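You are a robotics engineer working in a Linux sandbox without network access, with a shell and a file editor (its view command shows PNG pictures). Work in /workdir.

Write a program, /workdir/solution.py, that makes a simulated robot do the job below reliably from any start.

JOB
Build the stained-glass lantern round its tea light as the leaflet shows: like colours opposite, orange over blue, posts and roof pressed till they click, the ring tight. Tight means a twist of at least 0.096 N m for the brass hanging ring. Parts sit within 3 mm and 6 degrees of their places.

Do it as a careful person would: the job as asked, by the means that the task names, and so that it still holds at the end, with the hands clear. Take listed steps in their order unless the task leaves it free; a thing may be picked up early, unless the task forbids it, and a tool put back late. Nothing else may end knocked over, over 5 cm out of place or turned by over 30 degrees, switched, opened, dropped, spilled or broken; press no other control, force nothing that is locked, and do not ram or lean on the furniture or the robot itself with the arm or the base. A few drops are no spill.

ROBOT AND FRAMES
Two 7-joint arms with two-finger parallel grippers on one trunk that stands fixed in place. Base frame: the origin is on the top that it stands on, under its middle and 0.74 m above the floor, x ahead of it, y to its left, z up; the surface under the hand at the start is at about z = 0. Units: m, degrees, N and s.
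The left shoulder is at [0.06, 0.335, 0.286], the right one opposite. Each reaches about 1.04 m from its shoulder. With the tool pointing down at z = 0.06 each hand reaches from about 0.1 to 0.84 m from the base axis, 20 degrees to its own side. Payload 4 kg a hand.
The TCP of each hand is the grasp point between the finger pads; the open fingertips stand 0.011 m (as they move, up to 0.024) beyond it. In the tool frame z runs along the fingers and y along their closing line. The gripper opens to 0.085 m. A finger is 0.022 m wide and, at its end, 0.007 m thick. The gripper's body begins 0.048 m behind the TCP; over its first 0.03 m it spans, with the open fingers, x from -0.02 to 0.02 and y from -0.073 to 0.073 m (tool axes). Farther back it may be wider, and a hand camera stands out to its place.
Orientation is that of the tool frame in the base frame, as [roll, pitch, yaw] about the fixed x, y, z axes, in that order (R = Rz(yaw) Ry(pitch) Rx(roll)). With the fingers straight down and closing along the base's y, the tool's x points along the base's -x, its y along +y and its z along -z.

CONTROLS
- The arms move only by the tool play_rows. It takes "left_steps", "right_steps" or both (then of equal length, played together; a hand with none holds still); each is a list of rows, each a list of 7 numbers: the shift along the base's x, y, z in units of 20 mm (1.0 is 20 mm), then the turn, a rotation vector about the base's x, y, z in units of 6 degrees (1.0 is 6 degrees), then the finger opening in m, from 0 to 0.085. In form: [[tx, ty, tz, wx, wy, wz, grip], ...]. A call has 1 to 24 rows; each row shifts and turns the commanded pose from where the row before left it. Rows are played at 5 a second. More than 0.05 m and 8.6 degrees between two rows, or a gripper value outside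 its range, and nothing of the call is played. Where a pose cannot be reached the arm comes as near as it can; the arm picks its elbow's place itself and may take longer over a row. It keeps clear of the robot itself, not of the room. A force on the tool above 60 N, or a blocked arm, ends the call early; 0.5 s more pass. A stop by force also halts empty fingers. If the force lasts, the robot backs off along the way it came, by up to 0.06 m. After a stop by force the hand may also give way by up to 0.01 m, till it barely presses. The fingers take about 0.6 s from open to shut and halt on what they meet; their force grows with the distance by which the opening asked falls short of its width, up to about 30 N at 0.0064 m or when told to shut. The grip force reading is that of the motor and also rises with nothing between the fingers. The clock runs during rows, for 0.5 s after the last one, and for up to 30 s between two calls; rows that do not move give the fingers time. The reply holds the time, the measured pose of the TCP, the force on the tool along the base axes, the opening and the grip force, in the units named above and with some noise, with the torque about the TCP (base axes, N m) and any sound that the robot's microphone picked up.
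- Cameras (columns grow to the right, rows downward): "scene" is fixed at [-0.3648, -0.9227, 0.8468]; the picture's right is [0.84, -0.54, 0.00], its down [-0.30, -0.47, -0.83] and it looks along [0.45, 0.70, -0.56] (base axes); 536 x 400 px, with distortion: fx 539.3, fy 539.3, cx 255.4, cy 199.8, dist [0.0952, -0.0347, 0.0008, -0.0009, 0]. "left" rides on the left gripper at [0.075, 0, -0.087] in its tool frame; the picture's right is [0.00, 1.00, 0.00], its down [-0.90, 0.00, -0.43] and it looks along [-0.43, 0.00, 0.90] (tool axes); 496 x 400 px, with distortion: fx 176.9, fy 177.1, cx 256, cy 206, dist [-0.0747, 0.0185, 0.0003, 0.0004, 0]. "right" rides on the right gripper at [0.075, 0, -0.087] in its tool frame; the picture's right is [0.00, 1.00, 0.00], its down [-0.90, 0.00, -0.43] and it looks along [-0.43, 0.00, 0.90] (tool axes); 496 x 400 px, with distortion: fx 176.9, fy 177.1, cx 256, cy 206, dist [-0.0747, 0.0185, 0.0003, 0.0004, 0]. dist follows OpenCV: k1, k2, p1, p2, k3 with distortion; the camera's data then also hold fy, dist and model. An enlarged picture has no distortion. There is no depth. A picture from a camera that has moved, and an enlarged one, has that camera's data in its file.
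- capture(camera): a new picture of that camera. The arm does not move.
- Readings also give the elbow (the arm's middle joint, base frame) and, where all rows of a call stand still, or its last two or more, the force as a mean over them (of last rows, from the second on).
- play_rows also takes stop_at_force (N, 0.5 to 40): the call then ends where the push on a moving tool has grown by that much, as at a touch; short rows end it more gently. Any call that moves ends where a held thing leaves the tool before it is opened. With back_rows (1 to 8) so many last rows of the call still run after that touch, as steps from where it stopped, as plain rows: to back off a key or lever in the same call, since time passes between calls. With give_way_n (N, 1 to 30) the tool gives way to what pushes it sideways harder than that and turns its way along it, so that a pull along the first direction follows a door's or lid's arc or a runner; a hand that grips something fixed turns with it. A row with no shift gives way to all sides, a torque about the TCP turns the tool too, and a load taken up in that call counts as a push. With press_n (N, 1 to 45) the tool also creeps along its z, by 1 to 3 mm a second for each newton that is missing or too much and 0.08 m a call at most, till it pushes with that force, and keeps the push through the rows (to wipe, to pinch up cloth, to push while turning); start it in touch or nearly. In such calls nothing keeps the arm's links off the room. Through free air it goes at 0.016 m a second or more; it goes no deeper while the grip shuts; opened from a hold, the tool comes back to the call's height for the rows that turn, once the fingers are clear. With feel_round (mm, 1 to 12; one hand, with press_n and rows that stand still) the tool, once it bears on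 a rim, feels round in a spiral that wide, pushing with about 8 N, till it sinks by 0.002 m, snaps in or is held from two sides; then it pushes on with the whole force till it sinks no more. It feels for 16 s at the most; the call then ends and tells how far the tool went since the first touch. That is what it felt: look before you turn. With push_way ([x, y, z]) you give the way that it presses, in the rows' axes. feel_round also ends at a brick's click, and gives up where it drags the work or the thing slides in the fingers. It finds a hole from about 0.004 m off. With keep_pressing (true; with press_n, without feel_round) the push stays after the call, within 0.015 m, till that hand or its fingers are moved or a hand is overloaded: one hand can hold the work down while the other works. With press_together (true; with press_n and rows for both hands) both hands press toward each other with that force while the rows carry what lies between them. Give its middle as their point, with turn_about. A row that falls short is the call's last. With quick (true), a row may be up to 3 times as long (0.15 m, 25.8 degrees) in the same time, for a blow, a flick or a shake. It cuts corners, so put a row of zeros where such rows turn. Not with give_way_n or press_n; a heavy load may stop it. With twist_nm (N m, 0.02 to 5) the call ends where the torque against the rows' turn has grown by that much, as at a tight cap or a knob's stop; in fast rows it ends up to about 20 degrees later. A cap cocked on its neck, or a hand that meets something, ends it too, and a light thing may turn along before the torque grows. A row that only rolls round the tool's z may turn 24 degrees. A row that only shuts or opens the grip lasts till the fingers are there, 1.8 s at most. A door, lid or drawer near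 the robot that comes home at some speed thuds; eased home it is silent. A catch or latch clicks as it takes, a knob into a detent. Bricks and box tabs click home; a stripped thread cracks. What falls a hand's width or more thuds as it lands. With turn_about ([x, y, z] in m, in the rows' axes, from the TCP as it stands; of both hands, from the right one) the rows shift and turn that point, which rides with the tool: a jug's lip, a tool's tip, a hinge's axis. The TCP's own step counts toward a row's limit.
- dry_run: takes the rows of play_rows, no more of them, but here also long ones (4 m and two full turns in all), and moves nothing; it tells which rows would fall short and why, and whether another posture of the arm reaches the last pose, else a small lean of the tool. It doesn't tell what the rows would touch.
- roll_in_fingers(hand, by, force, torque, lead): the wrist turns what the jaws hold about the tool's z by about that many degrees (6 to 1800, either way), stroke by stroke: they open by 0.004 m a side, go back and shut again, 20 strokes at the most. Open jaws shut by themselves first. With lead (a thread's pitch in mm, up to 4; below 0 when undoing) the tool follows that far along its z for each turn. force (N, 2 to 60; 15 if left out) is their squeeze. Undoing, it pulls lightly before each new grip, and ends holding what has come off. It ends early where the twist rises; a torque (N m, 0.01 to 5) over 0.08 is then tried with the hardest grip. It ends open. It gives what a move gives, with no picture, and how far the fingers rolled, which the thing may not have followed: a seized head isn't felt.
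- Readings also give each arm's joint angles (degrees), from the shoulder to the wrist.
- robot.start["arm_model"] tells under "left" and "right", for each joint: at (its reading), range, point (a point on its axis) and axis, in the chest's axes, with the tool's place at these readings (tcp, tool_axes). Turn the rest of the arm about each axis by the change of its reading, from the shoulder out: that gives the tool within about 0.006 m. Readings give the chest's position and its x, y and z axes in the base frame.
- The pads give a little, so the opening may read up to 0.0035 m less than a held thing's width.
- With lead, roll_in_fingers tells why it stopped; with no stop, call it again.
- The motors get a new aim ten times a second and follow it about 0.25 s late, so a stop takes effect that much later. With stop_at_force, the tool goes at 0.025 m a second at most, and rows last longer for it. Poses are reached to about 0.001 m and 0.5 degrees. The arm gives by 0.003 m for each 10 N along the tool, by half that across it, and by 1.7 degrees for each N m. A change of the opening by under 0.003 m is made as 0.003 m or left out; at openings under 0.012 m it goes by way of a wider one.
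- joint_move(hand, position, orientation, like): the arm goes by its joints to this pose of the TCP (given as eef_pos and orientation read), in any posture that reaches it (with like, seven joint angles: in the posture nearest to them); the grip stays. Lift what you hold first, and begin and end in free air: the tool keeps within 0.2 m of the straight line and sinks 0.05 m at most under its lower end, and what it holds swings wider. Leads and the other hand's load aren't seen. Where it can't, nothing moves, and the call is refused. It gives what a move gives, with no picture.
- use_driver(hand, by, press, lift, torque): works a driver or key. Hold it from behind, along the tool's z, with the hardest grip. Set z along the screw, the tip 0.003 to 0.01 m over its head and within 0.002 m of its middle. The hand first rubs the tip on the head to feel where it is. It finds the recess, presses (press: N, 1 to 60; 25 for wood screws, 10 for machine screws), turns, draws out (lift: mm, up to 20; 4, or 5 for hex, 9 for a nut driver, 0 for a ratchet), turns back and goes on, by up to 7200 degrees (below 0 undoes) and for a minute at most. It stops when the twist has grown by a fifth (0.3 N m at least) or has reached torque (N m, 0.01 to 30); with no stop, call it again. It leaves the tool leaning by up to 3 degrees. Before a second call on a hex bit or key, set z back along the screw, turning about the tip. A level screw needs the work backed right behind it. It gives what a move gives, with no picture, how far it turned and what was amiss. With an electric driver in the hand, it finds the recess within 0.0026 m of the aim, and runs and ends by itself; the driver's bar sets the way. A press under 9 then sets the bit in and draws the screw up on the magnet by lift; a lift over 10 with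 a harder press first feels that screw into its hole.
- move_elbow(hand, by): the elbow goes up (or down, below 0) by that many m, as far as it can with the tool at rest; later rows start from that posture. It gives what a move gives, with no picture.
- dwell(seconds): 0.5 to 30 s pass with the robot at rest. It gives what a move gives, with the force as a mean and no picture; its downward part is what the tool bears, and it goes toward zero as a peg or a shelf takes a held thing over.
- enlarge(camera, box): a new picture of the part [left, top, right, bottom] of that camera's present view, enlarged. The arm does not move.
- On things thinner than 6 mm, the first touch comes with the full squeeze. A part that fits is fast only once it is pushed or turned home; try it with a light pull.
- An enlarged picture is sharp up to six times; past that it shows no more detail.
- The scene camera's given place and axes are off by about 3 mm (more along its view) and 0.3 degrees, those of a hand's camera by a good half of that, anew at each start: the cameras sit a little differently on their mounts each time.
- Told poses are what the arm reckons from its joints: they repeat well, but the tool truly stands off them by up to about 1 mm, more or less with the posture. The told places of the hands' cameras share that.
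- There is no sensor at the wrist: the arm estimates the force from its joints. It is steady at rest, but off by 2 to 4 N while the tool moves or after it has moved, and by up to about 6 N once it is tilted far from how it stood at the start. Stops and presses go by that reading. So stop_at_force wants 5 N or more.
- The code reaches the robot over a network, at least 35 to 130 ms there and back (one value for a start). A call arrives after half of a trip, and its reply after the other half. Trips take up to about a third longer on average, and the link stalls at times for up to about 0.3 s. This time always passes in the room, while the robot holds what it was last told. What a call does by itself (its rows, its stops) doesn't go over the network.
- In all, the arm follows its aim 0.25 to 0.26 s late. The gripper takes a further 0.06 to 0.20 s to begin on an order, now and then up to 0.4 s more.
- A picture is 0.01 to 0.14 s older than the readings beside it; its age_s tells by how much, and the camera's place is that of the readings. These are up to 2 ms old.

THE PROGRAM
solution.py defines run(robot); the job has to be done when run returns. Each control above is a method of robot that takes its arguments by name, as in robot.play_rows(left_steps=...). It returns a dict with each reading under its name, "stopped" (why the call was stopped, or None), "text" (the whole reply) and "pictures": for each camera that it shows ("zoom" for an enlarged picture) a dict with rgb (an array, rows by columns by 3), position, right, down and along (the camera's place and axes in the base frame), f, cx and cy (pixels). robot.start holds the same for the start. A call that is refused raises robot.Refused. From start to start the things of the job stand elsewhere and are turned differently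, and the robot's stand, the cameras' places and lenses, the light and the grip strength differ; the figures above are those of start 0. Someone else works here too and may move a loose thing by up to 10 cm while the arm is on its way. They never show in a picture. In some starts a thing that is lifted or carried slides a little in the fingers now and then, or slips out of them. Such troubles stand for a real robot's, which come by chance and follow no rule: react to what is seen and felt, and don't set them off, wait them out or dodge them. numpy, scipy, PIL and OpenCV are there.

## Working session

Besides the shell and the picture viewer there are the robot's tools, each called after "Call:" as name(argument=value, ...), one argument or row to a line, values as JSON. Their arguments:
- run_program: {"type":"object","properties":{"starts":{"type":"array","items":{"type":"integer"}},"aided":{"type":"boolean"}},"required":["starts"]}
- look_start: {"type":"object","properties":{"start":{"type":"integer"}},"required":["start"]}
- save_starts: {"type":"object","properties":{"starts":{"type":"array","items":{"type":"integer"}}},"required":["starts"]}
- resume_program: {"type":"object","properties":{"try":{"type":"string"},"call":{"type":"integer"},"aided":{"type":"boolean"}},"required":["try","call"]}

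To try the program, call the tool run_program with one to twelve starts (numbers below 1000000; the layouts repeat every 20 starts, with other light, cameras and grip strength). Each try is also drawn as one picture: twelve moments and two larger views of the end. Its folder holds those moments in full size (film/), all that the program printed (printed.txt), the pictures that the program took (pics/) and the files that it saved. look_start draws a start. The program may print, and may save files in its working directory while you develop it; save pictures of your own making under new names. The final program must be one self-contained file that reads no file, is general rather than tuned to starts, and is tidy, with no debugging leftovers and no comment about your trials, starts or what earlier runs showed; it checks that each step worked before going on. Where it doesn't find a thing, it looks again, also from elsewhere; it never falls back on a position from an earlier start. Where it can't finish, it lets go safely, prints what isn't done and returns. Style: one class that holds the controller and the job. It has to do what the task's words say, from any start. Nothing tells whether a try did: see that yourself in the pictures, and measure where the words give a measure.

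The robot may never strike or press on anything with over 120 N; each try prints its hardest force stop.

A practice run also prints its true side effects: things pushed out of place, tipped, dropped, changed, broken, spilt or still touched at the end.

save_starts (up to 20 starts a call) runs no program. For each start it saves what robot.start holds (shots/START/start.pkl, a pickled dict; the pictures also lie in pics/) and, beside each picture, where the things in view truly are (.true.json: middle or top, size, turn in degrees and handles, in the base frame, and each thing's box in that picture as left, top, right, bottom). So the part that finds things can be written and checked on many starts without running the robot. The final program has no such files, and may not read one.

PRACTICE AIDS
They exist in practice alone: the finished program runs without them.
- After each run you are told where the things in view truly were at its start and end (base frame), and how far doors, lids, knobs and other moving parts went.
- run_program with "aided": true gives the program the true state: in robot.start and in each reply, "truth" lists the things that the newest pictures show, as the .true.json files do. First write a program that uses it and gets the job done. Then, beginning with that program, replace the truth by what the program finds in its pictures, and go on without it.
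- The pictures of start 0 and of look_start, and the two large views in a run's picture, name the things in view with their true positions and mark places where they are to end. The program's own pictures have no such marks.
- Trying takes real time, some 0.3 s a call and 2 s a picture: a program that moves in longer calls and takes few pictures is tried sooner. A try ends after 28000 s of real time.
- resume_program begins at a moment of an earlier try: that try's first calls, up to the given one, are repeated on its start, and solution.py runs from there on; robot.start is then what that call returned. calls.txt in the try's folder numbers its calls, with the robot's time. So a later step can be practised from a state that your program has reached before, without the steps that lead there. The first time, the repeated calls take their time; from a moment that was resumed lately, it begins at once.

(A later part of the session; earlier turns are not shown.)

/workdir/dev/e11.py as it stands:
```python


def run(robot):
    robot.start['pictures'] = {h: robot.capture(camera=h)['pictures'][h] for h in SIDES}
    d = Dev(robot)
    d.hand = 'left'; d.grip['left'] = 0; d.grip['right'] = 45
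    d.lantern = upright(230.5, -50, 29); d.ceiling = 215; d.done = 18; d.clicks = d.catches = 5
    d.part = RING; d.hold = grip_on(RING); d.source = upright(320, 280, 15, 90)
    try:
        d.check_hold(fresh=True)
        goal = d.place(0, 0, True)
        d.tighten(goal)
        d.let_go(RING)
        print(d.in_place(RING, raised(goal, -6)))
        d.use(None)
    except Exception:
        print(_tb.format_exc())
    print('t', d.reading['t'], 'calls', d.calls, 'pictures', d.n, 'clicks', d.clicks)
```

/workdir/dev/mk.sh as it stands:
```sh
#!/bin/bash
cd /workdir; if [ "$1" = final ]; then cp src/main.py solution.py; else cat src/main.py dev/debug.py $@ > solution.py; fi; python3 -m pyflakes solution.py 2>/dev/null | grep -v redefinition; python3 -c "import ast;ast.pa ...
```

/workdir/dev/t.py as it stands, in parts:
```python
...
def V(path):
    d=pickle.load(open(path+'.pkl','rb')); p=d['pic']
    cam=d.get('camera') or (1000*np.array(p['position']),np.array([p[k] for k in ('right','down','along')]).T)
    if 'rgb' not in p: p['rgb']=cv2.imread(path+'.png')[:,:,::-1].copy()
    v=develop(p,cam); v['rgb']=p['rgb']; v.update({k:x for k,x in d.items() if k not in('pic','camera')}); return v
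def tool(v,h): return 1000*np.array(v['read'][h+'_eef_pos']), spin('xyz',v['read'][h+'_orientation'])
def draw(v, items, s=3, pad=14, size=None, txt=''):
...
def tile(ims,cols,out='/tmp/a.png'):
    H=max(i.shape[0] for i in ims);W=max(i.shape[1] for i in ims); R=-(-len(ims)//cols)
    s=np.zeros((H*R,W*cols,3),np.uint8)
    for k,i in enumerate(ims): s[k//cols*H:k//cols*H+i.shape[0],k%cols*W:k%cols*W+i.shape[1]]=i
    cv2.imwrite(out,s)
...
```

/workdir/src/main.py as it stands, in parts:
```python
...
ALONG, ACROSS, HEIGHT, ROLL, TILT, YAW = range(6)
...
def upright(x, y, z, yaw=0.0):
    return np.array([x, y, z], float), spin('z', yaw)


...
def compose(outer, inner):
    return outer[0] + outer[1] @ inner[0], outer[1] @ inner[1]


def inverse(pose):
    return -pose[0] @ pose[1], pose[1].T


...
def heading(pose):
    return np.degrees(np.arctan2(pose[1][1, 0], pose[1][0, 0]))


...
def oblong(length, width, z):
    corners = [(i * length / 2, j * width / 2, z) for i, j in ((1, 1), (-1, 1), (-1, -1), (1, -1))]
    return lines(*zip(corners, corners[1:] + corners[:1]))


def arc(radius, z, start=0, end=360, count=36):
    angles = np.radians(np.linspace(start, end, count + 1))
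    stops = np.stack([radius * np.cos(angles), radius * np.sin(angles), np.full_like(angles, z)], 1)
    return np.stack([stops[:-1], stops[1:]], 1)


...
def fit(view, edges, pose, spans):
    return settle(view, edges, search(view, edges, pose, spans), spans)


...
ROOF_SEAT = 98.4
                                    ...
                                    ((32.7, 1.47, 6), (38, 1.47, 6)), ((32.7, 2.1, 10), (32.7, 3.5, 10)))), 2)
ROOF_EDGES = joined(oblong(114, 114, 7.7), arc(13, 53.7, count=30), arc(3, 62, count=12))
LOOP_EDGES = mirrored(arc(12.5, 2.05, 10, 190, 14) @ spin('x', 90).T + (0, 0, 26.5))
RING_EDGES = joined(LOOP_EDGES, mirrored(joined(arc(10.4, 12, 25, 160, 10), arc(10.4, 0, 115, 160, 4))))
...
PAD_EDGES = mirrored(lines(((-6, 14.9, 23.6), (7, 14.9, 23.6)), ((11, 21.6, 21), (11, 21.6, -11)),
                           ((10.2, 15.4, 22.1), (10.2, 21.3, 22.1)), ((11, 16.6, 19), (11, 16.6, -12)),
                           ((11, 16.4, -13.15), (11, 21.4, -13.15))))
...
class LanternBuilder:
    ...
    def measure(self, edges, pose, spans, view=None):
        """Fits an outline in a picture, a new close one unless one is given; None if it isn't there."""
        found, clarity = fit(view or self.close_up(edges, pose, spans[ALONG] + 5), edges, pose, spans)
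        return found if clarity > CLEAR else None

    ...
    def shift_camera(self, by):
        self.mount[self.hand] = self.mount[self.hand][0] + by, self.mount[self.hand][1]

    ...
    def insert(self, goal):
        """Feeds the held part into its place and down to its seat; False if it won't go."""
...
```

```bash
cd /workdir; cut -c1-230 runs/015_start0/log.txt | sed 's/rot \[[^]]*\]//' | head -60
```

```text
  M p001_18_check_hold q=0.19 at [232.19 -49.83 187.64] yaw 179.7 change [-1.45  0.28 -1.26  0.    0.    0.  ]
  M p001_18_check_hold q=0.16 at [233.27 -49.8  188.9 ] yaw 179.7 change [-2.52  0.24 -0.    0.    0.    0.  ]
    #2 t264.5 sight/travel l n7 tcp [155.7 -50.1 240.8] foot [155.7 -50.1 211.8]  F[0.1, 1.2, -1.1] Tz -0.26 op 20.9 J [ 69  16  -8 101   2  63 -78]
  M p002_18_sight q=0.34 at [228.47 -52.64  29.  ] yaw 0.0 change [-2.03 -2.64  0.    0.    0.    0.  ]
    #4 t265.6 insert l n2 tcp [229.3 -52.9 240.3] foot [229.25 -52.95 211.3 ]  F[-1.5, 0.9, 0.5] Tz -0.1 op 20.9 J [ 61  19  -6  96   2  65 -68]
  M p003_18_check_hold q=0.23 at [225.19 -53.37 206.31] yaw -179.7 change [ 4.05  0.39 -5.    0.    0.    0.  ]
  M p003_18_check_hold q=0.18 at [230.36 -53.21 211.3 ] yaw -179.7 change [-1.11  0.26 -0.    0.    0.    0.  ]
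    #6 t267.0 insert/line_up l n2 tcp [228.5 -52.6 225.4] foot [228.5 -52.6 196.4]  F[-0.3, 0.6, 0.6] Tz -0.07 op 20.9 J [ 62  20  -6  98   2  62 -68]
    #7 t267.8 insert/line_up l n1 tcp [228.2 -52.6 222.5] foot [228.2 -52.6 193.5]  F[-0.1, 0.4, 0.3] Tz -0.01 op 20.9 J [ 62  20  -6  99   2  62 -68]
    #8 t268.5 insert/line_up l n1 tcp [228.3 -52.6 221. ] foot [228.3 -52.6 192. ]  F[0.1, 0.6, 0.0] Tz 0.09 op 20.9 J [ 62  20  -6  99   2  61 -68]
    #9 t269.3 insert/line_up l n1 tcp [228.4 -52.1 219.9] foot [228.4 -52.1 190.9]  F[0.2, 0.7, 0.4] Tz 0.05 op 20.9 J [ 62  20  -6  99   2  61 -68]
    #10 t270.1 insert/line_up l n1 tcp [229.  -52.8 221.3] foot [229.   -52.85 192.3 ]  F[0.6, 0.3, -0.2] Tz -0.06 op 20.9 J [ 62  20  -6  99   2  61 -68]
    #11 t270.8 insert/line_up l n1 tcp [228.3 -52.7 220.5] foot [228.3 -52.7 191.5]  F[0.5, 0.3, -0.5] Tz -0.02 op 20.9 J [ 62  20  -6  99   2  61 -68]
    #12 t272.4 insert/sink l n5 tcp [228.4 -52.9 218.8] foot [228.45 -52.95 189.8 ]  F[0.3, 2.0, 6.5] Tz -0.16 op 20.9 J [ 62  20  -6  99   2  61 -68]
  S sink left 3.5
    #13 t273.2 insert/sink l n1 tcp [228.4 -52.9 218.8] foot [228.45 -52.95 189.8 ]  F[0.0, 2.5, 8.6] Tz -0.16 op 20.9 J [ 62  20  -6  99   2  61 -68]
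  S sink left 4.1
    #14 t278.6 secure/start_thread l n24 tcp [228.  -52.4 218.7] foot [227.95 -52.41 189.7 ]  F[0.3, 1.5, 4.7] Tz -0.15 op 20.9 J [ 35  27 -45  98  21  64  87]
    #15 t279.4 secure/start_thread l n1 tcp [227.8 -52.2 218.5] foot [227.7 -52.2 189.5]  F[0.5, 2.0, 3.7] Tz 0.05 op 20.9 J [ 34  27 -47  98  22  64  93]
    #16 t280.1 secure/start_thread l n1 tcp [227.9 -52.3 221.6] foot [227.85 -52.3  192.6 ]  F[0.8, 2.0, -0.5] Tz -0.02 op 20.9 J [ 33  27 -47  98  22  65  93]
    #17 t280.9 secure/start_thread/ease_off l n1 tcp [228.  -52.4 222.4] foot [227.95 -52.4  193.4 ]  F[0.8, 2.1, -0.2] Tz -0.09 op 20.9 J [ 33  27 -47  98  21  65  93]
    #18 t282.3 sink l n4 tcp [228.1 -52.7 240.8] foot [228.  -52.7 211.8]  F[1.2, 1.4, -0.5] Tz -0.01 op 20.9 J [ 33  26 -48  96  20  68  94]
  S sink left 0.5
    #19 t287.6 sight/travel l n24 tcp [155.7 -52.4 256.2] foot [155.76 -52.31 227.2 ]  F[1.0, 1.5, 0.3] Tz 0.0 op 20.9 J [ 64  16 -15  99   4  66 -73]
    #20 t289.0 sight/travel l n4 tcp [152.3 -52.8 255.3] foot [152.35 -52.65 226.3 ]  F[1.2, 1.3, -0.4] Tz 0.14 op 20.9 J [ 66  16 -14  99   4  66 -80]
  M p004_18_sight q=0.33 at [228.75 -53.32  29.  ] yaw 0.0 change [ 0.27 -0.68  0.    0.    0.    0.  ]
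    #22 t290.2 insert l n2 tcp [229.5 -53.2 240.5] foot [229.5 -53.2 211.5]  F[-0.9, 1.2, 0.1] Tz 0.01 op 20.9 J [ 58  19 -11  96   4  65 -70]
  M p005_18_check_hold q=0.19 at [229.73 -53.5  208.82] yaw -179.7 change [-0.23  0.31 -2.68  0.    0.    0.  ]
  M p005_18_check_hold q=0.20 at [230.96 -53.44 211.5 ] yaw -179.7 change [-1.45  0.25  0.    0.    0.    0.  ]
    #24 t291.6 insert/line_up l n2 tcp [228.2 -53.  225.2] foot [228.2  -52.95 196.2 ]  F[0.7, 1.8, 0.5] Tz -0.17 op 20.9 J [ 58  20 -11  98   4  62 -70]
    #25 t292.4 insert/line_up l n1 tcp [228.4 -52.8 222.9] foot [228.4  -52.75 193.9 ]  F[0.6, 1.6, 1.0] Tz -0.14 op 20.9 J [ 58  20 -11  98   4  62 -70]
    #26 t293.2 insert/line_up l n1 tcp [229.1 -53.4 221.7] foot [229.1 -53.4 192.7]  F[0.7, 1.5, 1.0] Tz -0.12 op 20.9 J [ 58  20 -11  98   4  62 -70]
    #27 t293.9 insert/line_up l n1 tcp [229.  -53.3 220.5] foot [229.  -53.3 191.5]  F[0.8, 1.9, 1.0] Tz 0.0 op 20.9 J [ 58  20 -11  98   4  61 -70]
    #28 t295.5 insert/sink l n5 tcp [228.5 -54.2 218.6] foot [228.5 -54.3 189.6]  F[-0.3, 2.0, 6.8] Tz -0.03 op 20.9 J [ 58  21 -11  99   4  61 -70]
  S sink left 3.3
    #29 t296.5 insert/sink l n1 tcp [228.6 -54.2 218.6] foot [228.65 -54.3  189.6 ]  F[-0.3, 1.9, 6.7] Tz -0.02 op 20.9 J [ 58  21 -11  99   4  61 -70]
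  S sink left 3.9
    #30 t301.9 secure/start_thread l n24 tcp [228.5 -53.8 218.5] foot [228.29 -53.78 189.5 ]  F[-0.5, 2.0, 3.2] Tz -0.05 op 20.9 J [ 31  29 -52  98  25  66  83]
    #31 t302.7 secure/start_thread l n1 tcp [228.5 -53.5 218.6] foot [228.4  -53.55 189.6 ]  F[-1.0, 1.2, 3.0] Tz -0.21 op 20.9 J [ 30  30 -54  98  26  66  89]
    #32 t303.4 secure/start_thread l n1 tcp [228.7 -52.9 221.8] foot [228.6 -52.9 192.8]  F[-0.4, 2.0, -1.3] Tz -0.28 op 20.9 J [ 30  30 -54  97  26  66  89]
    #33 t304.2 secure/start_thread/ease_off l n1 tcp [228.6 -53.2 222.9] foot [228.5 -53.2 193.9]  F[-0.6, 1.8, -1.1] Tz -0.23 op 20.9 J [ 30  30 -54  97  26  67  89]
    #34 t305.6 sink l n4 tcp [228.6 -53.1 241.5] foot [228.5 -53.1 212.5]  F[-0.3, 1.4, -1.2] Tz -0.03 op 20.9 J [ 29  28 -55  95  24  70  90]
  S sink left 1.2
    #35 t310.9 sight/travel l n24 tcp [155.7 -53.4 270.9] foot [155.78 -53.56 241.9 ]  F[1.2, 1.6, -0.2] Tz -0.07 op 20.9 J [ 60  15 -20  97   6  69 -74]
    #36 t312.4 sight/travel l n4 tcp [152.5 -53.1 271.4] foot [152.55 -53.2  242.4 ]  F[0.8, 0.4, -0.1] Tz -0.14 op 20.9 J [ 61  15 -19  97   5  69 -82]
  M p006_18_sight q=0.33 at [228.87 -53.23  29.  ] yaw 0.0 change [0.13 0.09 0.   0.   0.   0.  ]
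    #38 t313.6 insert l n3 tcp [229.2 -53.5 240.5] foot [229.2 -53.6 211.5]  F[-0.5, 2.3, -0.3] Tz -0.16 op 20.9 J [ 54  20 -16  96   6  65 -72]
  M p007_18_check_hold q=0.27 at [233.83 -53.71 218.16] yaw 180.0 change [-4.63  0.13  6.65  0.    0.    0.  ]
  M p007_18_check_hold q=0.17 at [231.5  -53.84 211.5 ] yaw 180.0 change [-2.3   0.24  0.    0.    0.    0.  ]
    #40 t315.0 insert/line_up l n2 tcp [228.5 -53.3 224.8] foot [228.55 -53.4  195.8 ]  F[0.7, 2.8, 2.1] Tz 0.17 op 20.9 J [ 54  21 -16  98   6  62 -72]
    #41 t315.8 insert/line_up l n1 tcp [228.4 -53.4 223.1] foot [228.4  -53.25 194.1 ]  F[1.5, 2.7, 1.3] Tz 0.13 op 20.9 J [ 54  21 -16  98   6  62 -72]
    #42 t316.5 insert/line_up l n1 tcp [228.7 -53.4 221.9] foot [228.7 -53.3 192.9]  F[1.8, 2.7, 1.4] Tz 0.14 op 20.9 J [ 54  21 -16  98   6  62 -72]
    #43 t317.3 insert/line_up l n1 tcp [228.9 -53.4 220.1] foot [228.9 -53.3 191.1]  F[1.3, 2.5, 1.9] Tz 0.11 op 20.9 J [ 54  21 -16  98   6  62 -72]
    #44 t318.9 insert/sink l n5 tcp [228.8 -53.7 218.5] foot [228.85 -53.6  189.5 ]  F[0.7, 4.1, 8.6] Tz -0.01 op 20.9 J [ 54  21 -16  98   7  61 -73]
  S sink left 3.2
    #45 t319.6 insert/sink l n1 tcp [228.8 -53.7 218.5] foot [228.85 -53.6  189.5 ]  F[0.8, 4.0, 8.6] Tz 0.0 op 20.9 J [ 54  21 -16  98   7  61 -73]
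  S sink left 3.8
    #46 t325.0 secure/start_thread l n24 tcp [228.1 -53.4 218.6] foot [228.03 -53.61 189.6 ]  F[-0.3, -0.5, 4.0] Tz -0.08 op 20.9 J [ 28  31 -58  98  28  66  79]
    #47 t325.8 secure/start_thread l n1 tcp [227.7 -53.6 218.6] foot [227.7  -53.75 189.6 ]  F[-1.0, 1.0, 2.8] Tz -0.08 op 20.9 J [ 27  32 -60  98  30  67  86]
    #48 t326.6 secure/start_thread l n1 tcp [228.7 -53.6 222.1] foot [228.7  -53.75 193.1 ]  F[-0.6, 0.8, -1.2] Tz -0.14 op 20.9 J [ 27  32 -60  98  29  68  86]
```

```bash
cd /workdir; python3 - <<'E'
import sys; sys.path.insert(0,'dev')
from t import *
ims=[]
for n in ['p002_18_sight','p003_18_check_hold','p004_18_sight','p001_18_check_hold']:
    v=V('runs/015_start0/'+n)
    ims.append(draw(v,[(v['edges'],v['found'])],size=(640,520),txt=n))
tile(ims,2)
E
```

```text
(no output)
```

View /tmp/a.png

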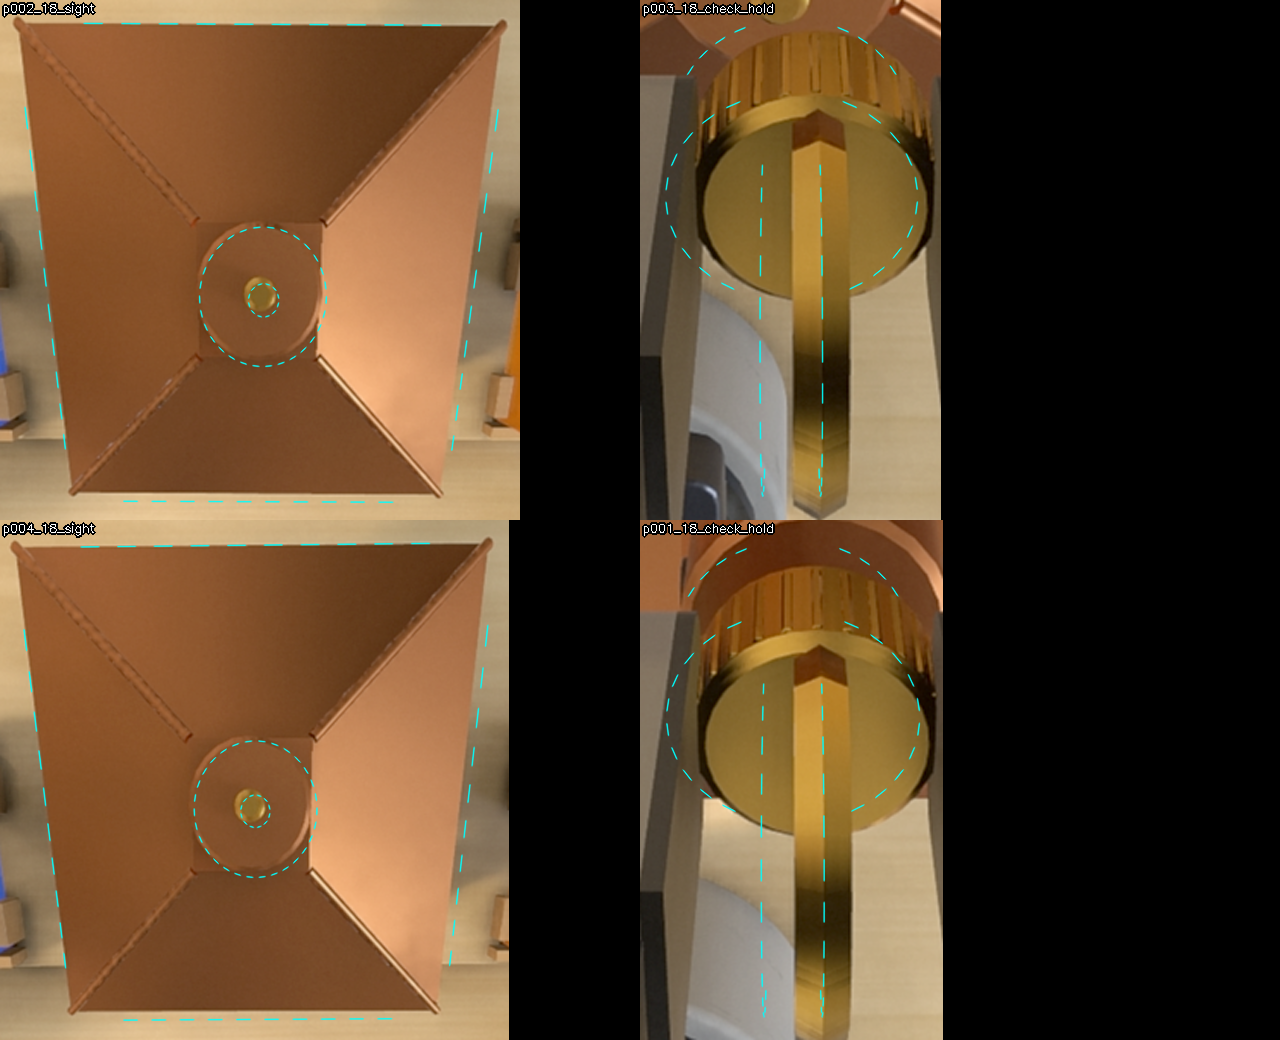

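```bash
cd /workdir; ls runs/*/roof*.png runs/*/ring*.png runs/*/tips*.png runs/*/under.png 2>/dev/null | tr '\n' ' '; python3 - <<'E'
import sys; sys.path.insert(0,'dev')
from t import *
for n in ['p002_18_sight','p004_18_sight','p006_18_sight']:
    v=V('runs/015_start0/'+n)
    best=[]
    for w in np.arange(106,116,0.5):
        p,q=fit(v,oblong(w,w,7.7+ROOF_SEAT),upright(230.5,-52,29),{ALONG:4,ACROSS:4,YAW:1.5})
        best.append((q,w,p[0],heading(p)))
    print(n,v['camera'][0],max(best,key=lambda b:b[0]))
    p,q=fit(v,oblong(110,110,7.7+ROOF_SEAT),upright(230.5,-52,29),{ALONG:4,ACROSS:4,HEIGHT:5,YAW:1.5}); print('   ',p[0],q)
    p,q=fit(v,arc(3,62+ROOF_SEAT,count=12),upright(230.5,-52,29),{ALONG:4,ACROSS:4}); print('   stud',p[0],q)
    p,q=fit(v,arc(13,53.7+ROOF_SEAT,count=30),upright(230.5,-52,29),{ALONG:4,ACROSS:4}); print('   cap',p[0],q)
E
```

```text
runs/004_start0/ring.png runs/004_start0/ringz.png runs/004_start0/roof.png runs/004_start0/roofz.png runs/008_start0/ring_look.png runs/008_start0/ring_over.png runs/008_start0/roof_after.png runs/008_start0/roof_look.png runs/008_start0/roof_over.png runs/008_start0/roof_side.png runs/008_start0/roof_side2.png runs/008_start0/roof_view.png runs/009_start0/ring_over.png runs/009_start0/under.png runs/010_start101/ring.png runs/010_start101/roof.png runs/010_start101/tips_left.png runs/010_start101/tips_right.png runs/010_start102/ring.png runs/010_start102/roof.png runs/010_start102/tips_left.png runs/010_start102/tips_right.png runs/010_start103/ring.png runs/010_start103/roof.png runs/010_start103/tips_left.png runs/010_start103/tips_right.png runs/010_start104/ring.png runs/010_start104/roof.png runs/010_start104/tips_left.png runs/010_start104/tips_right.png runs/010_start105/ring.png runs/010_start105/roof.png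 runs/010_start105/tips_left.png runs/010_start105/tips_right.png runs/010_start106/ring.png runs/010_start106/roof.png runs/010_start106/tips_left.png runs/010_start106/tips_right.png p002_18_sight [231.05 -50.16 327.83] (np.float64(0.8155099848353725), np.float64(111.5), array([229.73, -52.03,  29.  ]), np.float64(-0.06942330614434611))
    [229.75 -52.    31.57] 0.8155292613216949
   stud [229.55 -51.89  29.  ] 0.5480977112707519
   cap [229.51 -51.94  29.  ] 0.4826983344011128
p004_18_sight [227.49 -54.1  342.46] (np.float64(0.8148772167781401), np.float64(111.5), array([230.02, -52.33,  29.  ]), np.float64(-0.16268687652292965))
    [229.99 -52.35  31.78] 0.8153506403332749
   stud [229.76 -52.16  29.  ] 0.5368034923228207
   cap [229.79 -52.28  29.  ] 0.4693776231201011
p006_18_sight [227.7  -53.25 358.57] (np.float64(0.8233285738341223), np.float64(111.5), array([230.12, -52.28,  29.  ]), np.float64(-0.0980619831391922))
    [230.02 -52.31  32.12] 0.8248194093283019
   stud [229.86 -52.14  29.  ] 0.5414997203973076
   cap [229.87 -52.23  29.  ] 0.46732744829977524
```

```bash
cd /workdir; python3 - <<'E'
import sys; sys.path.insert(0,'dev')
from t import *
ims=[]
for st in range(101,107):
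    out={}
    for h,names in (('right',['roof']),('left',['ring'])):
        v=V(f'runs/010_start{st}/tips_{h}'); T=tool(v,h)
        p,q=fit(v,PAD_EDGES,T,{ALONG:4,ACROSS:4,HEIGHT:6}); off=compose(inverse(T),p)[0]
        for n in names:
            v=V(f'runs/010_start{st}/{n}'); T=tool(v,h); v['camera']=(v['camera'][0]-T[1]@off,v['camera'][1])
            if n=='roof':
                res=[]
                for w in (108,110,112,114):
                    p,q=fit(v,oblong(w,w,7.7),upright(324,-240,15),{ALONG:4,ACROSS:4,HEIGHT:8,YAW:1.5}); res.append((w,p[0].round(1).tolist(),round(q,2)))
                print(st,'cam',v['camera'][0],res)
                for nm,e in (('stud',arc(3,62,count=12)),('cap',arc(13,53.7,count=30))):
                    p2,q=fit(v,e,upright(324,-240,15),{ALONG:3,ACROSS:3}); print('     ',nm,p2[0],round(q,2))
                if st<103: ims.append(draw(v,[(ROOF_EDGES,upright(324,-240,15))],size=(640,520)))
            else:
                p,q=fit(v,RING_EDGES,upright(320,280,15,90),{ALONG:4,ACROSS:4,YAW:8}); print('      ring',p[0],heading(p),round(q,2))
tile(ims,2)
E
```

```text
101 cam [ 321.72 -237.7   282.28] [(108, [324.0, -240.5, 24.3], np.float64(0.69)), (110, [324.0, -240.5, 19.7], np.float64(0.69)), (112, [324.1, -240.6, 15.0], np.float64(0.69)), (114, [324.1, -240.6, 10.4], np.float64(0.69))]
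      stud [ 324.   -240.65   15.  ] 0.55
      cap [ 324.   -240.57   15.  ] 0.46
      ring [319.97 279.68  15.  ] 90.11012053391981 0.45
102 cam [ 323.8  -240.31  281.71] [(108, [323.0, -240.7, 25.3], np.float64(0.73)), (110, [323.0, -240.7, 20.7], np.float64(0.73)), (112, [323.0, -240.7, 16.1], np.float64(0.73)), (114, [323.0, -240.8, 11.5], np.float64(0.73))]
      stud [ 323.37 -240.59   15.  ] 0.5
      cap [ 323.28 -240.55   15.  ] 0.47
      ring [319.82 280.66  15.  ] 89.98974852580876 0.45
103 cam [ 323.47 -239.34  276.43] [(108, [323.9, -240.5, 23.4], np.float64(0.75)), (110, [323.9, -240.5, 18.9], np.float64(0.75)), (112, [323.9, -240.5, 14.3], np.float64(0.75)), (114, [323.9, -240.5, 9.8], np.float64(0.75))]
      stud [ 323.92 -240.44   15.  ] 0.6
      cap [ 323.81 -240.43   15.  ] 0.51
      ring [319.21 280.25  15.  ] 89.9909821951305 0.5
104 cam [ 322.95 -239.48  283.84] [(108, [323.8, -240.3, 24.7], np.float64(0.71)), (110, [323.8, -240.3, 20.1], np.float64(0.71)), (112, [323.8, -240.3, 15.4], np.float64(0.71)), (114, [323.8, -240.3, 10.8], np.float64(0.71))]
      stud [ 323.92 -240.16   15.  ] 0.51
      cap [ 323.84 -240.25   15.  ] 0.48
      ring [319.81 279.61  15.  ] 90.04816771505534 0.45
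105 cam [ 322.88 -241.55  280.29] [(108, [324.2, -239.5, 23.7], np.float64(0.71)), (110, [324.3, -239.5, 19.1], np.float64(0.71)), (112, [324.3, -239.4, 14.5], np.float64(0.71)), (114, [324.3, -239.4, 9.9], np.float64(0.71))]
      stud [ 324.07 -239.45   15.  ] 0.51
      cap [ 324.01 -239.46   15.  ] 0.46
      ring [319.94 280.15  15.  ] 90.03488038987265 0.48
106 cam [ 323.89 -239.25  281.54] [(108, [324.3, -239.9, 23.5], np.float64(0.73)), (110, [324.3, -239.9, 18.9], np.float64(0.73)), (112, [324.3, -239.9, 14.3], np.float64(0.73)), (114, [324.3, -239.9, 9.6], np.float64(0.73))]
      stud [ 324.47 -239.79   15.  ] 0.63
      cap [ 324.41 -239.76   15.  ] 0.54
      ring [319.5  280.41  15.  ] 89.93033680046308 0.51
```

View /tmp/a.png

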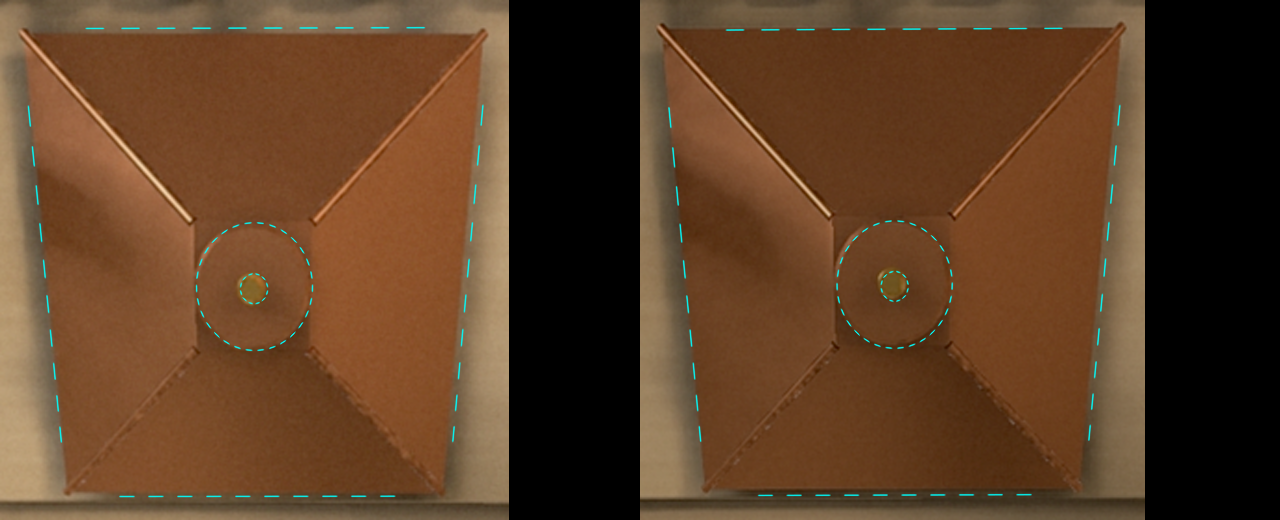

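```bash
cd /workdir; python3 - <<'E'
import sys; sys.path.insert(0,'dev')
from t import *
vs=[(V('runs/015_start0/'+n),upright(229.9,-52.2,29+ROOF_SEAT)) for n in ['p002_18_sight','p004_18_sight']]+[(V(f'runs/010_start{s}/roof'),upright(324,-240,15)) for s in (101,103,105)]
for z,rs,c in ((62,np.arange(2.4,4.1,.2),12),(53.7,np.arange(11,14,.3),30)):
    for r in rs:
        print(z,round(r,1),[round(fit(v,arc(r,z,count=c),p,{ALONG:3.5,ACROSS:3.5})[1],2) for v,p in vs])
E
sed -i 's/joined(oblong(114, 114, 7.7), arc(13/joined(oblong(112, 112, 7.7), arc(13/' src/main.py
python3 - <<'E'
s=open('/workdir/dev/e11.py').read()
s=s.replace("    try:\n","""    e = PAD_EDGES.copy(); e[..., 1] -= np.sign(e[..., 1]) * 4.5; e[..., 2] += 0.3
    seen = d.measure(e, d.tool(), {ALONG: 4, ACROSS: 4, HEIGHT: 6}); off = compose(inverse(d.tool()), seen)[0]; print('off', off); d.shift_camera(-off)
    try:
""")
open('/workdir/dev/e11.py','w').write(s)
E
dev/mk.sh dev/e11.py
```

```text
62 2.4 [np.float64(0.48), np.float64(0.36), np.float64(0.5), np.float64(0.41), np.float64(0.4)]
62 2.6 [np.float64(0.34), np.float64(0.48), np.float64(0.44), np.float64(0.47), np.float64(0.34)]
62 2.8 [np.float64(0.36), np.float64(0.41), np.float64(0.46), np.float64(0.51), np.float64(0.4)]
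62 3.0 [np.float64(0.55), np.float64(0.54), np.float64(0.57), np.float64(0.59), np.float64(0.51)]
62 3.2 [np.float64(0.64), np.float64(0.65), np.float64(0.6), np.float64(0.67), np.float64(0.64)]
62 3.4 [np.float64(0.59), np.float64(0.6), np.float64(0.59), np.float64(0.62), np.float64(0.65)]
62 3.6 [np.float64(0.36), np.float64(0.41), np.float64(0.43), np.float64(0.51), np.float64(0.52)]
62 3.8 [np.float64(0.27), np.float64(0.33), np.float64(0.34), np.float64(0.37), np.float64(0.39)]
62 4.0 [np.float64(0.28), np.float64(0.23), np.float64(0.27), np.float64(0.31), np.float64(0.29)]
53.7 11.0 [np.float64(0.22), np.float64(0.2), np.float64(0.23), np.float64(0.25), np.float64(0.28)]
53.7 11.3 [np.float64(0.24), np.float64(0.23), np.float64(0.2), np.float64(0.25), np.float64(0.3)]
53.7 11.6 [np.float64(0.38), np.float64(0.36), np.float64(0.27), np.float64(0.27), np.float64(0.33)]
53.7 11.9 [np.float64(0.44), np.float64(0.45), np.float64(0.32), np.float64(0.28), np.float64(0.34)]
53.7 12.2 [np.float64(0.37), np.float64(0.42), np.float64(0.44), np.float64(0.38), np.float64(0.4)]
53.7 12.5 [np.float64(0.42), np.float64(0.47), np.float64(0.41), np.float64(0.49), np.float64(0.42)]
53.7 12.8 [np.float64(0.47), np.float64(0.49), np.float64(0.45), np.float64(0.42), np.float64(0.44)]
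53.7 13.1 [np.float64(0.45), np.float64(0.43), np.float64(0.39), np.float64(0.51), np.float64(0.45)]
53.7 13.4 [np.float64(0.3), np.float64(0.33), np.float64(0.36), np.float64(0.48), np.float64(0.37)]
53.7 13.7 [np.float64(0.3), np.float64(0.31), np.float64(0.31), np.float64(0.39), np.float64(0.31)]
```

Call:
resume_program(
  try="009_start0",
  call=251,
  aided=true,
)

```text
start 0: the program ran to its end; ended at 432 s after 152 calls; force stops 0; side effects: none; picture: runs/016_start0/film.png
truly, at the start (base frame, m): white tea light middle [0.32, 0.2, 0.023], turned -90.0 degrees; tall blue pane middle [0.213, 0.065, 0.045], turned 0.0 degrees; grey glazing bar middle [0.213, 0.245, 0.028], turned 0.0 degrees; short orange pane middle [0.213, -0.165, 0.035], turned 0.0 degrees; tall blue pane middle [0.213, 0.11, 0.045], turned 0.0 degrees; grey glazing bar middle [0.213, 0.285, 0.028], turned 0.0 degrees; short orange pane middle [0.213, -0.21, 0.035], turned 0.0 degrees; tall green pane middle [0.213, 0.155, 0.045], turned 0.0 degrees; grey glazing bar middle [0.213, 0.325, 0.028], turned 0.0 degrees; short red pane middle [0.213, -0.255, 0.035], turned 0.0 degrees; tall green pane middle [0.213, 0.2, 0.045], turned 0.0 degrees; grey glazing bar middle [0.213, 0.365, 0.028], turned 0.0 degrees; short red pane middle [0.213, -0.3, 0.035], turned 0.0 degrees; grooved lantern post middle [0.273, -0.365, 0.073], turned -90.0 degrees; grooved lantern post middle [0.273, -0.425, 0.073], turned -90.0 degrees; grooved lantern post middle [0.217, -0.365, 0.073], turned -90.0 degrees
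truly, at the end (base frame, m): white tea light middle [0.231, -0.05, 0.037], turned -90.0 degrees; tall blue pane middle [0.213, 0.065, 0.045], turned 0.0 degrees; grey glazing bar middle [0.213, 0.245, 0.028], turned 0.0 degrees; short orange pane middle [0.213, -0.165, 0.035], turned 0.0 degrees; tall blue pane middle [0.213, 0.11, 0.045], turned 0.0 degrees; grey glazing bar middle [0.213, 0.285, 0.028], turned 0.0 degrees; short orange pane middle [0.213, -0.21, 0.035], turned 0.0 degrees; tall green pane middle [0.213, 0.155, 0.045], turned 0.0 degrees; grey glazing bar middle [0.213, 0.325, 0.028], turned 0.0 degrees; short red pane middle [0.213, -0.255, 0.035], turned 0.0 degrees; tall green pane middle [0.213, 0.2, 0.045], turned 0.0 degrees; grey glazing bar middle [0.213, 0.365, 0.028], turned 0.0 degrees; short red pane middle [0.213, -0.3, 0.035], turned 0.0 degrees; grooved lantern post middle [0.273, -0.008, 0.077], turned -90.0 degrees; grooved lantern post middle [0.273, -0.092, 0.077], turned -90.0 degrees; grooved lantern post middle [0.189, -0.008, 0.077], turned -90.0 degrees
off [-2.92  2.24  3.08]
Traceback (most recent call last):
  File "solution.py", line 905, in run
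    d.tighten(goal)
    ~~~~~~~~~^^^^^^
  File "solution.py", line 874, in g
    r = f(self, *a, **k)
  File "solution.py", line 744, in tighten
    raise RuntimeError('the ring was not to be seen on its stud')
RuntimeError: the ring was not to be seen on its stud

t 432.0 calls 150 pictures 45 clicks 5
```

```bash
cd /workdir; cut -c1-230 runs/016_start0/log.txt | sed 's/rot \[[^]]*\]//' | head -32;  grep -E 'loop_lead' runs/016_start0/log.txt | grep -v '  R ' | awk '{print $2,$3,$(NF-5),$(NF-4),$(NF-3),$(NF-2),$(NF-1),$NF}' | head -60; grep '  R ' runs/016_start0/log.txt | awk '{printf "%.1f ",$3}'; tail -12 runs/016_start0/log.txt | cut -c1-200
```

```text
  M p001_18_ q=0.66 at [227.87 -51.82 214.82] yaw -0.3 change [-2.92  2.24  3.08  0.    0.    0.  ]
  M p002_18_check_hold q=0.52 at [230.4  -49.7  185.88] yaw 179.7 change [ 0.35  0.16 -3.03  0.    0.    0.  ]
  M p002_18_check_hold q=0.55 at [232.07 -49.66 188.9 ] yaw 179.7 change [-1.32  0.11  0.    0.    0.    0.  ]
    #3 t265.4 sight/travel l n7 tcp [152.4 -51.9 240.7] foot [153.67 -52.05 211.7 ]  F[0.5, 1.1, 0.7] Tz -0.05 op 20.9 J [ 70  16  -8 101   2  63 -79]
  M p003_18_sight q=0.46 at [233.2  -50.15  29.  ] yaw 0.0 change [ 2.7  -0.15  0.    0.    0.    0.  ]
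    #5 t266.5 insert l n2 tcp [232.9 -50.1 239.4] foot [234.12 -50.25 210.4 ]  F[0.9, 2.1, 0.6] Tz -0.19 op 20.9 J [ 61  19  -6  97   2  64 -67]
  M p004_18_check_hold q=0.54 at [233.44 -50.26 209.48] yaw -179.7 change [0.69 0.01 2.11 0.   0.   0.  ]
  M p004_18_check_hold q=0.47 at [236.03 -50.26 212.5 ] yaw -179.7 change [-1.91  0.02  0.    0.    0.    0.  ]
    #7 t267.8 insert/line_up l n2 tcp [229.4 -50.1 223.4] foot [232.72 -50.11 196.52]  F[0.9, 1.3, -0.7] Tz -0.2 op 20.9 J [ 62  20  -6  99   3  62 -68]
    #8 t268.6 insert/line_up l n1 tcp [230.8 -50.2 221.2] foot [234.03 -50.32 194.31]  F[0.8, 1.9, -0.5] Tz -0.19 op 20.9 J [ 61  20  -6  99   2  61 -68]
    #9 t269.4 insert/line_up l n1 tcp [229.5 -50.2 219.6] foot [232.72 -50.28 192.71]  F[0.9, 1.5, -0.1] Tz -0.21 op 20.9 J [ 61  20  -6  99   2  61 -68]
    #10 t270.1 insert/line_up l n1 tcp [229.7 -50.2 218.4] foot [232.92 -50.32 191.51]  F[0.9, 0.9, -0.1] Tz -0.2 op 20.9 J [ 61  20  -6  99   2  61 -68]
    #11 t270.9 insert/line_up l n1 tcp [229.9 -50.1 219.1] foot [233.12 -50.22 192.21]  F[1.1, 0.9, -0.4] Tz -0.15 op 20.9 J [ 61  20  -6  99   2  61 -68]
    #12 t271.7 insert/line_up l n1 tcp [229.9 -49.7 218.1] foot [233.12 -49.82 191.21]  F[0.6, 0.2, -0.4] Tz -0.16 op 20.9 J [ 61  20  -6 100   2  61 -68]
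    #13 t272.4 insert/line_up l n1 tcp [230.1 -49.8 219. ] foot [233.32 -49.92 192.11]  F[1.1, 1.0, -0.7] Tz -0.24 op 20.9 J [ 61  20  -6  99   2  61 -68]
    #14 t273.2 insert/line_up l n1 tcp [229.9 -49.7 217.8] foot [233.12 -49.82 190.91]  F[1.4, 1.5, -0.6] Tz -0.05 op 20.9 J [ 61  20  -6 100   2  61 -68]
    #15 t274.8 insert/sink l n5 tcp [229.6 -50.  216.7] foot [232.82 -50.12 189.81]  F[1.1, 3.4, 6.4] Tz -0.03 op 20.9 J [ 61  20  -6 100   2  60 -68]
  S sink left 3.5
    #16 t275.6 insert/sink l n1 tcp [229.6 -50.  216.7] foot [232.82 -50.12 189.81]  F[0.9, 3.9, 8.4] Tz -0.03 op 20.9 J [ 61  20  -6 100   2  60 -68]
  S sink left 4.1
    #17 t280.9 secure/start_thread l n24 tcp [235.3 -49.7 217.8] foot [231.89 -49.94 190.93]  F[-2.7, 2.3, 4.8] Tz -0.13 op 20.9 J [ 34  27 -45  98  20  64  88]
    #18 t281.7 secure/start_thread l n1 tcp [235.3 -49.7 217.8] foot [231.89 -49.57 190.93]  F[-3.7, 3.3, 5.2] Tz -0.07 op 20.9 J [ 32  27 -47  98  22  64  94]
    #19 t282.4 secure/start_thread l n1 tcp [236.9 -49.8 217.9] foot [233.49 -49.68 191.03]  F[-0.4, 1.1, -7.1] Tz -0.09 op 20.9 J [ 32  28 -47  98  22  64  94]
    #20 t283.2 secure/start_thread/ease_off l n1 tcp [236.9 -50.1 218. ] foot [233.58 -49.98 191.12]  F[-1.3, 2.5, -2.0] Tz -0.03 op 20.9 J [ 32  28 -47  98  22  64  94]
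    #21 t285.2 set_grip l n1 tcp [236.5 -50.3 218. ]  F[0.5, 1.6, 1.6] Tz -0.08 op 44.9 J [ 33  27 -47  98  22  64  94]
    #22 t286.4  l n3 tcp [233.5 -50.  221.1]  F[0.9, 1.8, -0.6] Tz -0.09 op 44.9 J [ 36  25 -41  98  18  64  72]
    #23 t287.6 set_grip l n1 tcp [232.6 -49.4 223.5]  F[-1.1, 4.5, 5.8] Tz -0.02 op 4.4 J [ 36  25 -41  98  18  64  72]
    #24 t289.0  l n4 tcp [232.9 -51.  223.4]  F[-2.4, 2.0, 5.4] Tz -0.11 op 4.4 J [ 25  33 -63  97  31  69 104]
  M p005_18_loop_lead q=0.77 at [237.7  -52.73 194.39] yaw -19.9 change [5.14 0.33 0.   0.   0.   2.37]
  R loop_lead -0.1284389052905368
    #26 t290.8 set_grip l n1 tcp [232.8 -51.  223.3]  F[0.3, 2.2, -0.6] Tz -0.12 op 44.9 J [ 25  33 -63  97  31  69 104]
    #27 t294.4  l n11 tcp [233.6 -50.5 220. ]  F[1.8, 0.4, 0.8] Tz -0.17 op 44.9 J [108  29  64 101 -28  68 -41]
p005_18_loop_lead q=0.77 [5.14 0.33 0. 0. 0. 2.37]
p006_18_loop_lead q=0.74 [6.91 0.43 0. 0. 0. 2.41]
p007_18_loop_lead q=0.46 -2.05 -0.44 -0. 0. 0. -21.82]
p008_18_loop_lead q=0.77 3.43 0.19 -0. 0. 0. 1.56]
p009_18_loop_lead q=0.44 -3.53 -0.64 0. 0. -0. -22.39]
p010_18_loop_lead q=0.43 -3.31 -0.61 -0. 0. -0. -22.45]
p011_18_loop_lead q=0.48 -0.54 0. -0. -0. -22.8 ]
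p012_18_loop_lead q=0.53 -2.01 -0.54 0. 0. -0. -22.43]
p013_18_loop_lead q=0.76 6. 0.4 0. 0. -0. 2.57]
p014_18_loop_lead q=0.35 -3.15 -0.61 0. 0. -0. -22.27]
p015_18_loop_lead q=0.43 -3.06 -0.57 0. 0. -0. -22.97]
p016_18_loop_lead q=0.46 -1.89 -0.54 0. 0. 0. -22.37]
p017_18_loop_lead q=0.78 7.06 0.43 0. -0. 0. 2.25]
p018_18_loop_lead q=0.44 -2.73 -0.67 -0. 0. -0. -22.18]
p019_18_loop_lead q=0.47 -2.53 -0.63 0. 0. 0. -22.46]
p020_18_loop_lead q=0.46 -1.4 -0.56 0. 0. -0. -23.07]
p021_18_loop_lead q=0.41 -1.44 -0.59 0. -0. 0. -22.56]
p022_18_loop_lead q=0.42 -1.45 -0.63 0. 0. -0. -22.56]
p023_18_loop_lead q=0.45 -1.22 -0.59 -0. -0. 0. -22.47]
p024_18_loop_lead q=0.44 -0.5 -0.52 0. -0. -0. -22.93]
p025_18_loop_lead q=0.50 -0.34 -0.52 -0. 0. -0. -22.53]
p026_18_loop_lead q=0.53 -3.12 0.18 0. -0. 0. -22.35]
p027_18_loop_lead q=0.52 -2.94 0.18 0. 0. -0. -22.41]
p028_18_loop_lead q=0.74 6.51 0.41 0. -0. 0. 2.28]
p029_18_loop_lead q=0.45 -0.37 -0.48 -0. 0. -0. -21.93]
p030_18_loop_lead q=0.45 -0.43 0. -0. -0. -23.1 ]
p031_18_loop_lead q=0.52 -2.97 0.22 0. -0. -0. -22.24]
p032_18_loop_lead q=0.48 -2.85 0.25 -0. 0. -0. -21.97]
p033_18_loop_lead q=0.45 -0.98 -0.49 0. 0. -0. -23.45]
p034_18_loop_lead q=0.47 -1.02 -0.3 0. 0. -0. -24.47]
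p035_18_loop_lead q=0.49 -2.78 -0.41 0. -0. 0. -23.25]
p036_18_loop_lead q=0.52 -3.51 0.01 -0. 0. -0. -20.15]
p037_18_loop_lead q=0.43 -3.16 -0.17 0. 0. 0. -24.69]
p038_18_loop_lead q=0.42 -0.54 -0. 0. 0. -20.1 ]
p039_18_loop_lead q=0.51 -3.36 -0.13 0. 0. -0. -24.62]
p040_18_loop_lead q=0.47 -0.94 -0.52 0. 0. -0. -20.43]
p041_18_loop_lead q=0.44 -2.09 -0.47 0. -0. 0. -22.64]
p042_18_loop_lead q=0.39 -2.22 -0.29 -0. -0. 0. -24.73]
p043_18_loop_lead q=0.76 0.4 -0. 0. 0. 4.6 ]
p044_18_loop_lead q=0.24 -1.33 2.03 0. -0. -0. -28.55]
p045_18_loop_lead q=0.23 -3.87 2.09 0. 0. -0. -27.87]
-0.1 -0.1 -24.3 -0.3 -24.9 -24.8 -25.3 -25.2 -0.2 -24.8 -25.2 -24.9 -0.1 -24.7 -24.6 -25.6 -25.6 -25.7 -25.7 -25.4 -25.5 -25.3 -25.2 -0.2 -24.4 -25.0 -24.8 -24.2 -26.0 -27.9 -28.7 -26.3 -27.2 -24.8 -26.9 -24.8 -25.1 -27.4 -0.3 0.0 0.0     #142 t424.5  l n4 tcp [230.5 -50.9 220.6]  F[-5.0, 1.8, 8.1] Tz -0.11 op 4.4 J [ 52  21 -19  99   8  62  69]
  M p043_18_loop_lead q=0.76 at [233.77 -48.37 191.61] yaw 37.4 change [ 4.01  0.4  -0.    0.    0.    4.6 ]
  R loop_lead -0.2741558173375296
    #144 t426.4 set_grip l n1 tcp [230.3 -51.4 220.2]  F[-0.3, 1.4, -0.4] Tz -0.14 op 44.9 J [ 52  21 -19  98   8  62  69]
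    #145 t427.5  l n3 tcp [233.3 -50.  216. ]  F[-0.9, 0.8, 1.3] Tz -0.01 op 44.9 J [ 55  21 -14  99   5  60  47]
    #146 t429.2 set_grip l n1 tcp [231.8 -49.3 216.1]  F[-3.2, 2.6, 1.9] Tz -0.03 op 20.9 J [ 55  21 -14  99   5  61  47]
    #147 t430.6  l n4 tcp [231.7 -49.6 215.9]  F[-3.5, 0.2, 1.3] Tz -0.1 op 20.9 J [ 32  28 -48  99  23  64  75]
  M p044_18_loop_lead q=0.24 at [229.88 -47.99 186.9 ] yaw -13.2 change [ -1.33   2.03   0.    -0.    -0.   -28.55]
  R loop_lead None
    #149 t432.0 set_grip l n1 tcp [233.  -49.7 215.7]  F[-0.2, -0.3, 0.3] Tz 0.04 op 45.5 J [ 32  28 -48  98  23  64  75]
  M p045_18_loop_lead q=0.23 at [228.68 -48.89 186.7 ] yaw -10.1 change [ -3.87   2.09   0.     0.    -0.   -27.87]
  R loop_lead None
```

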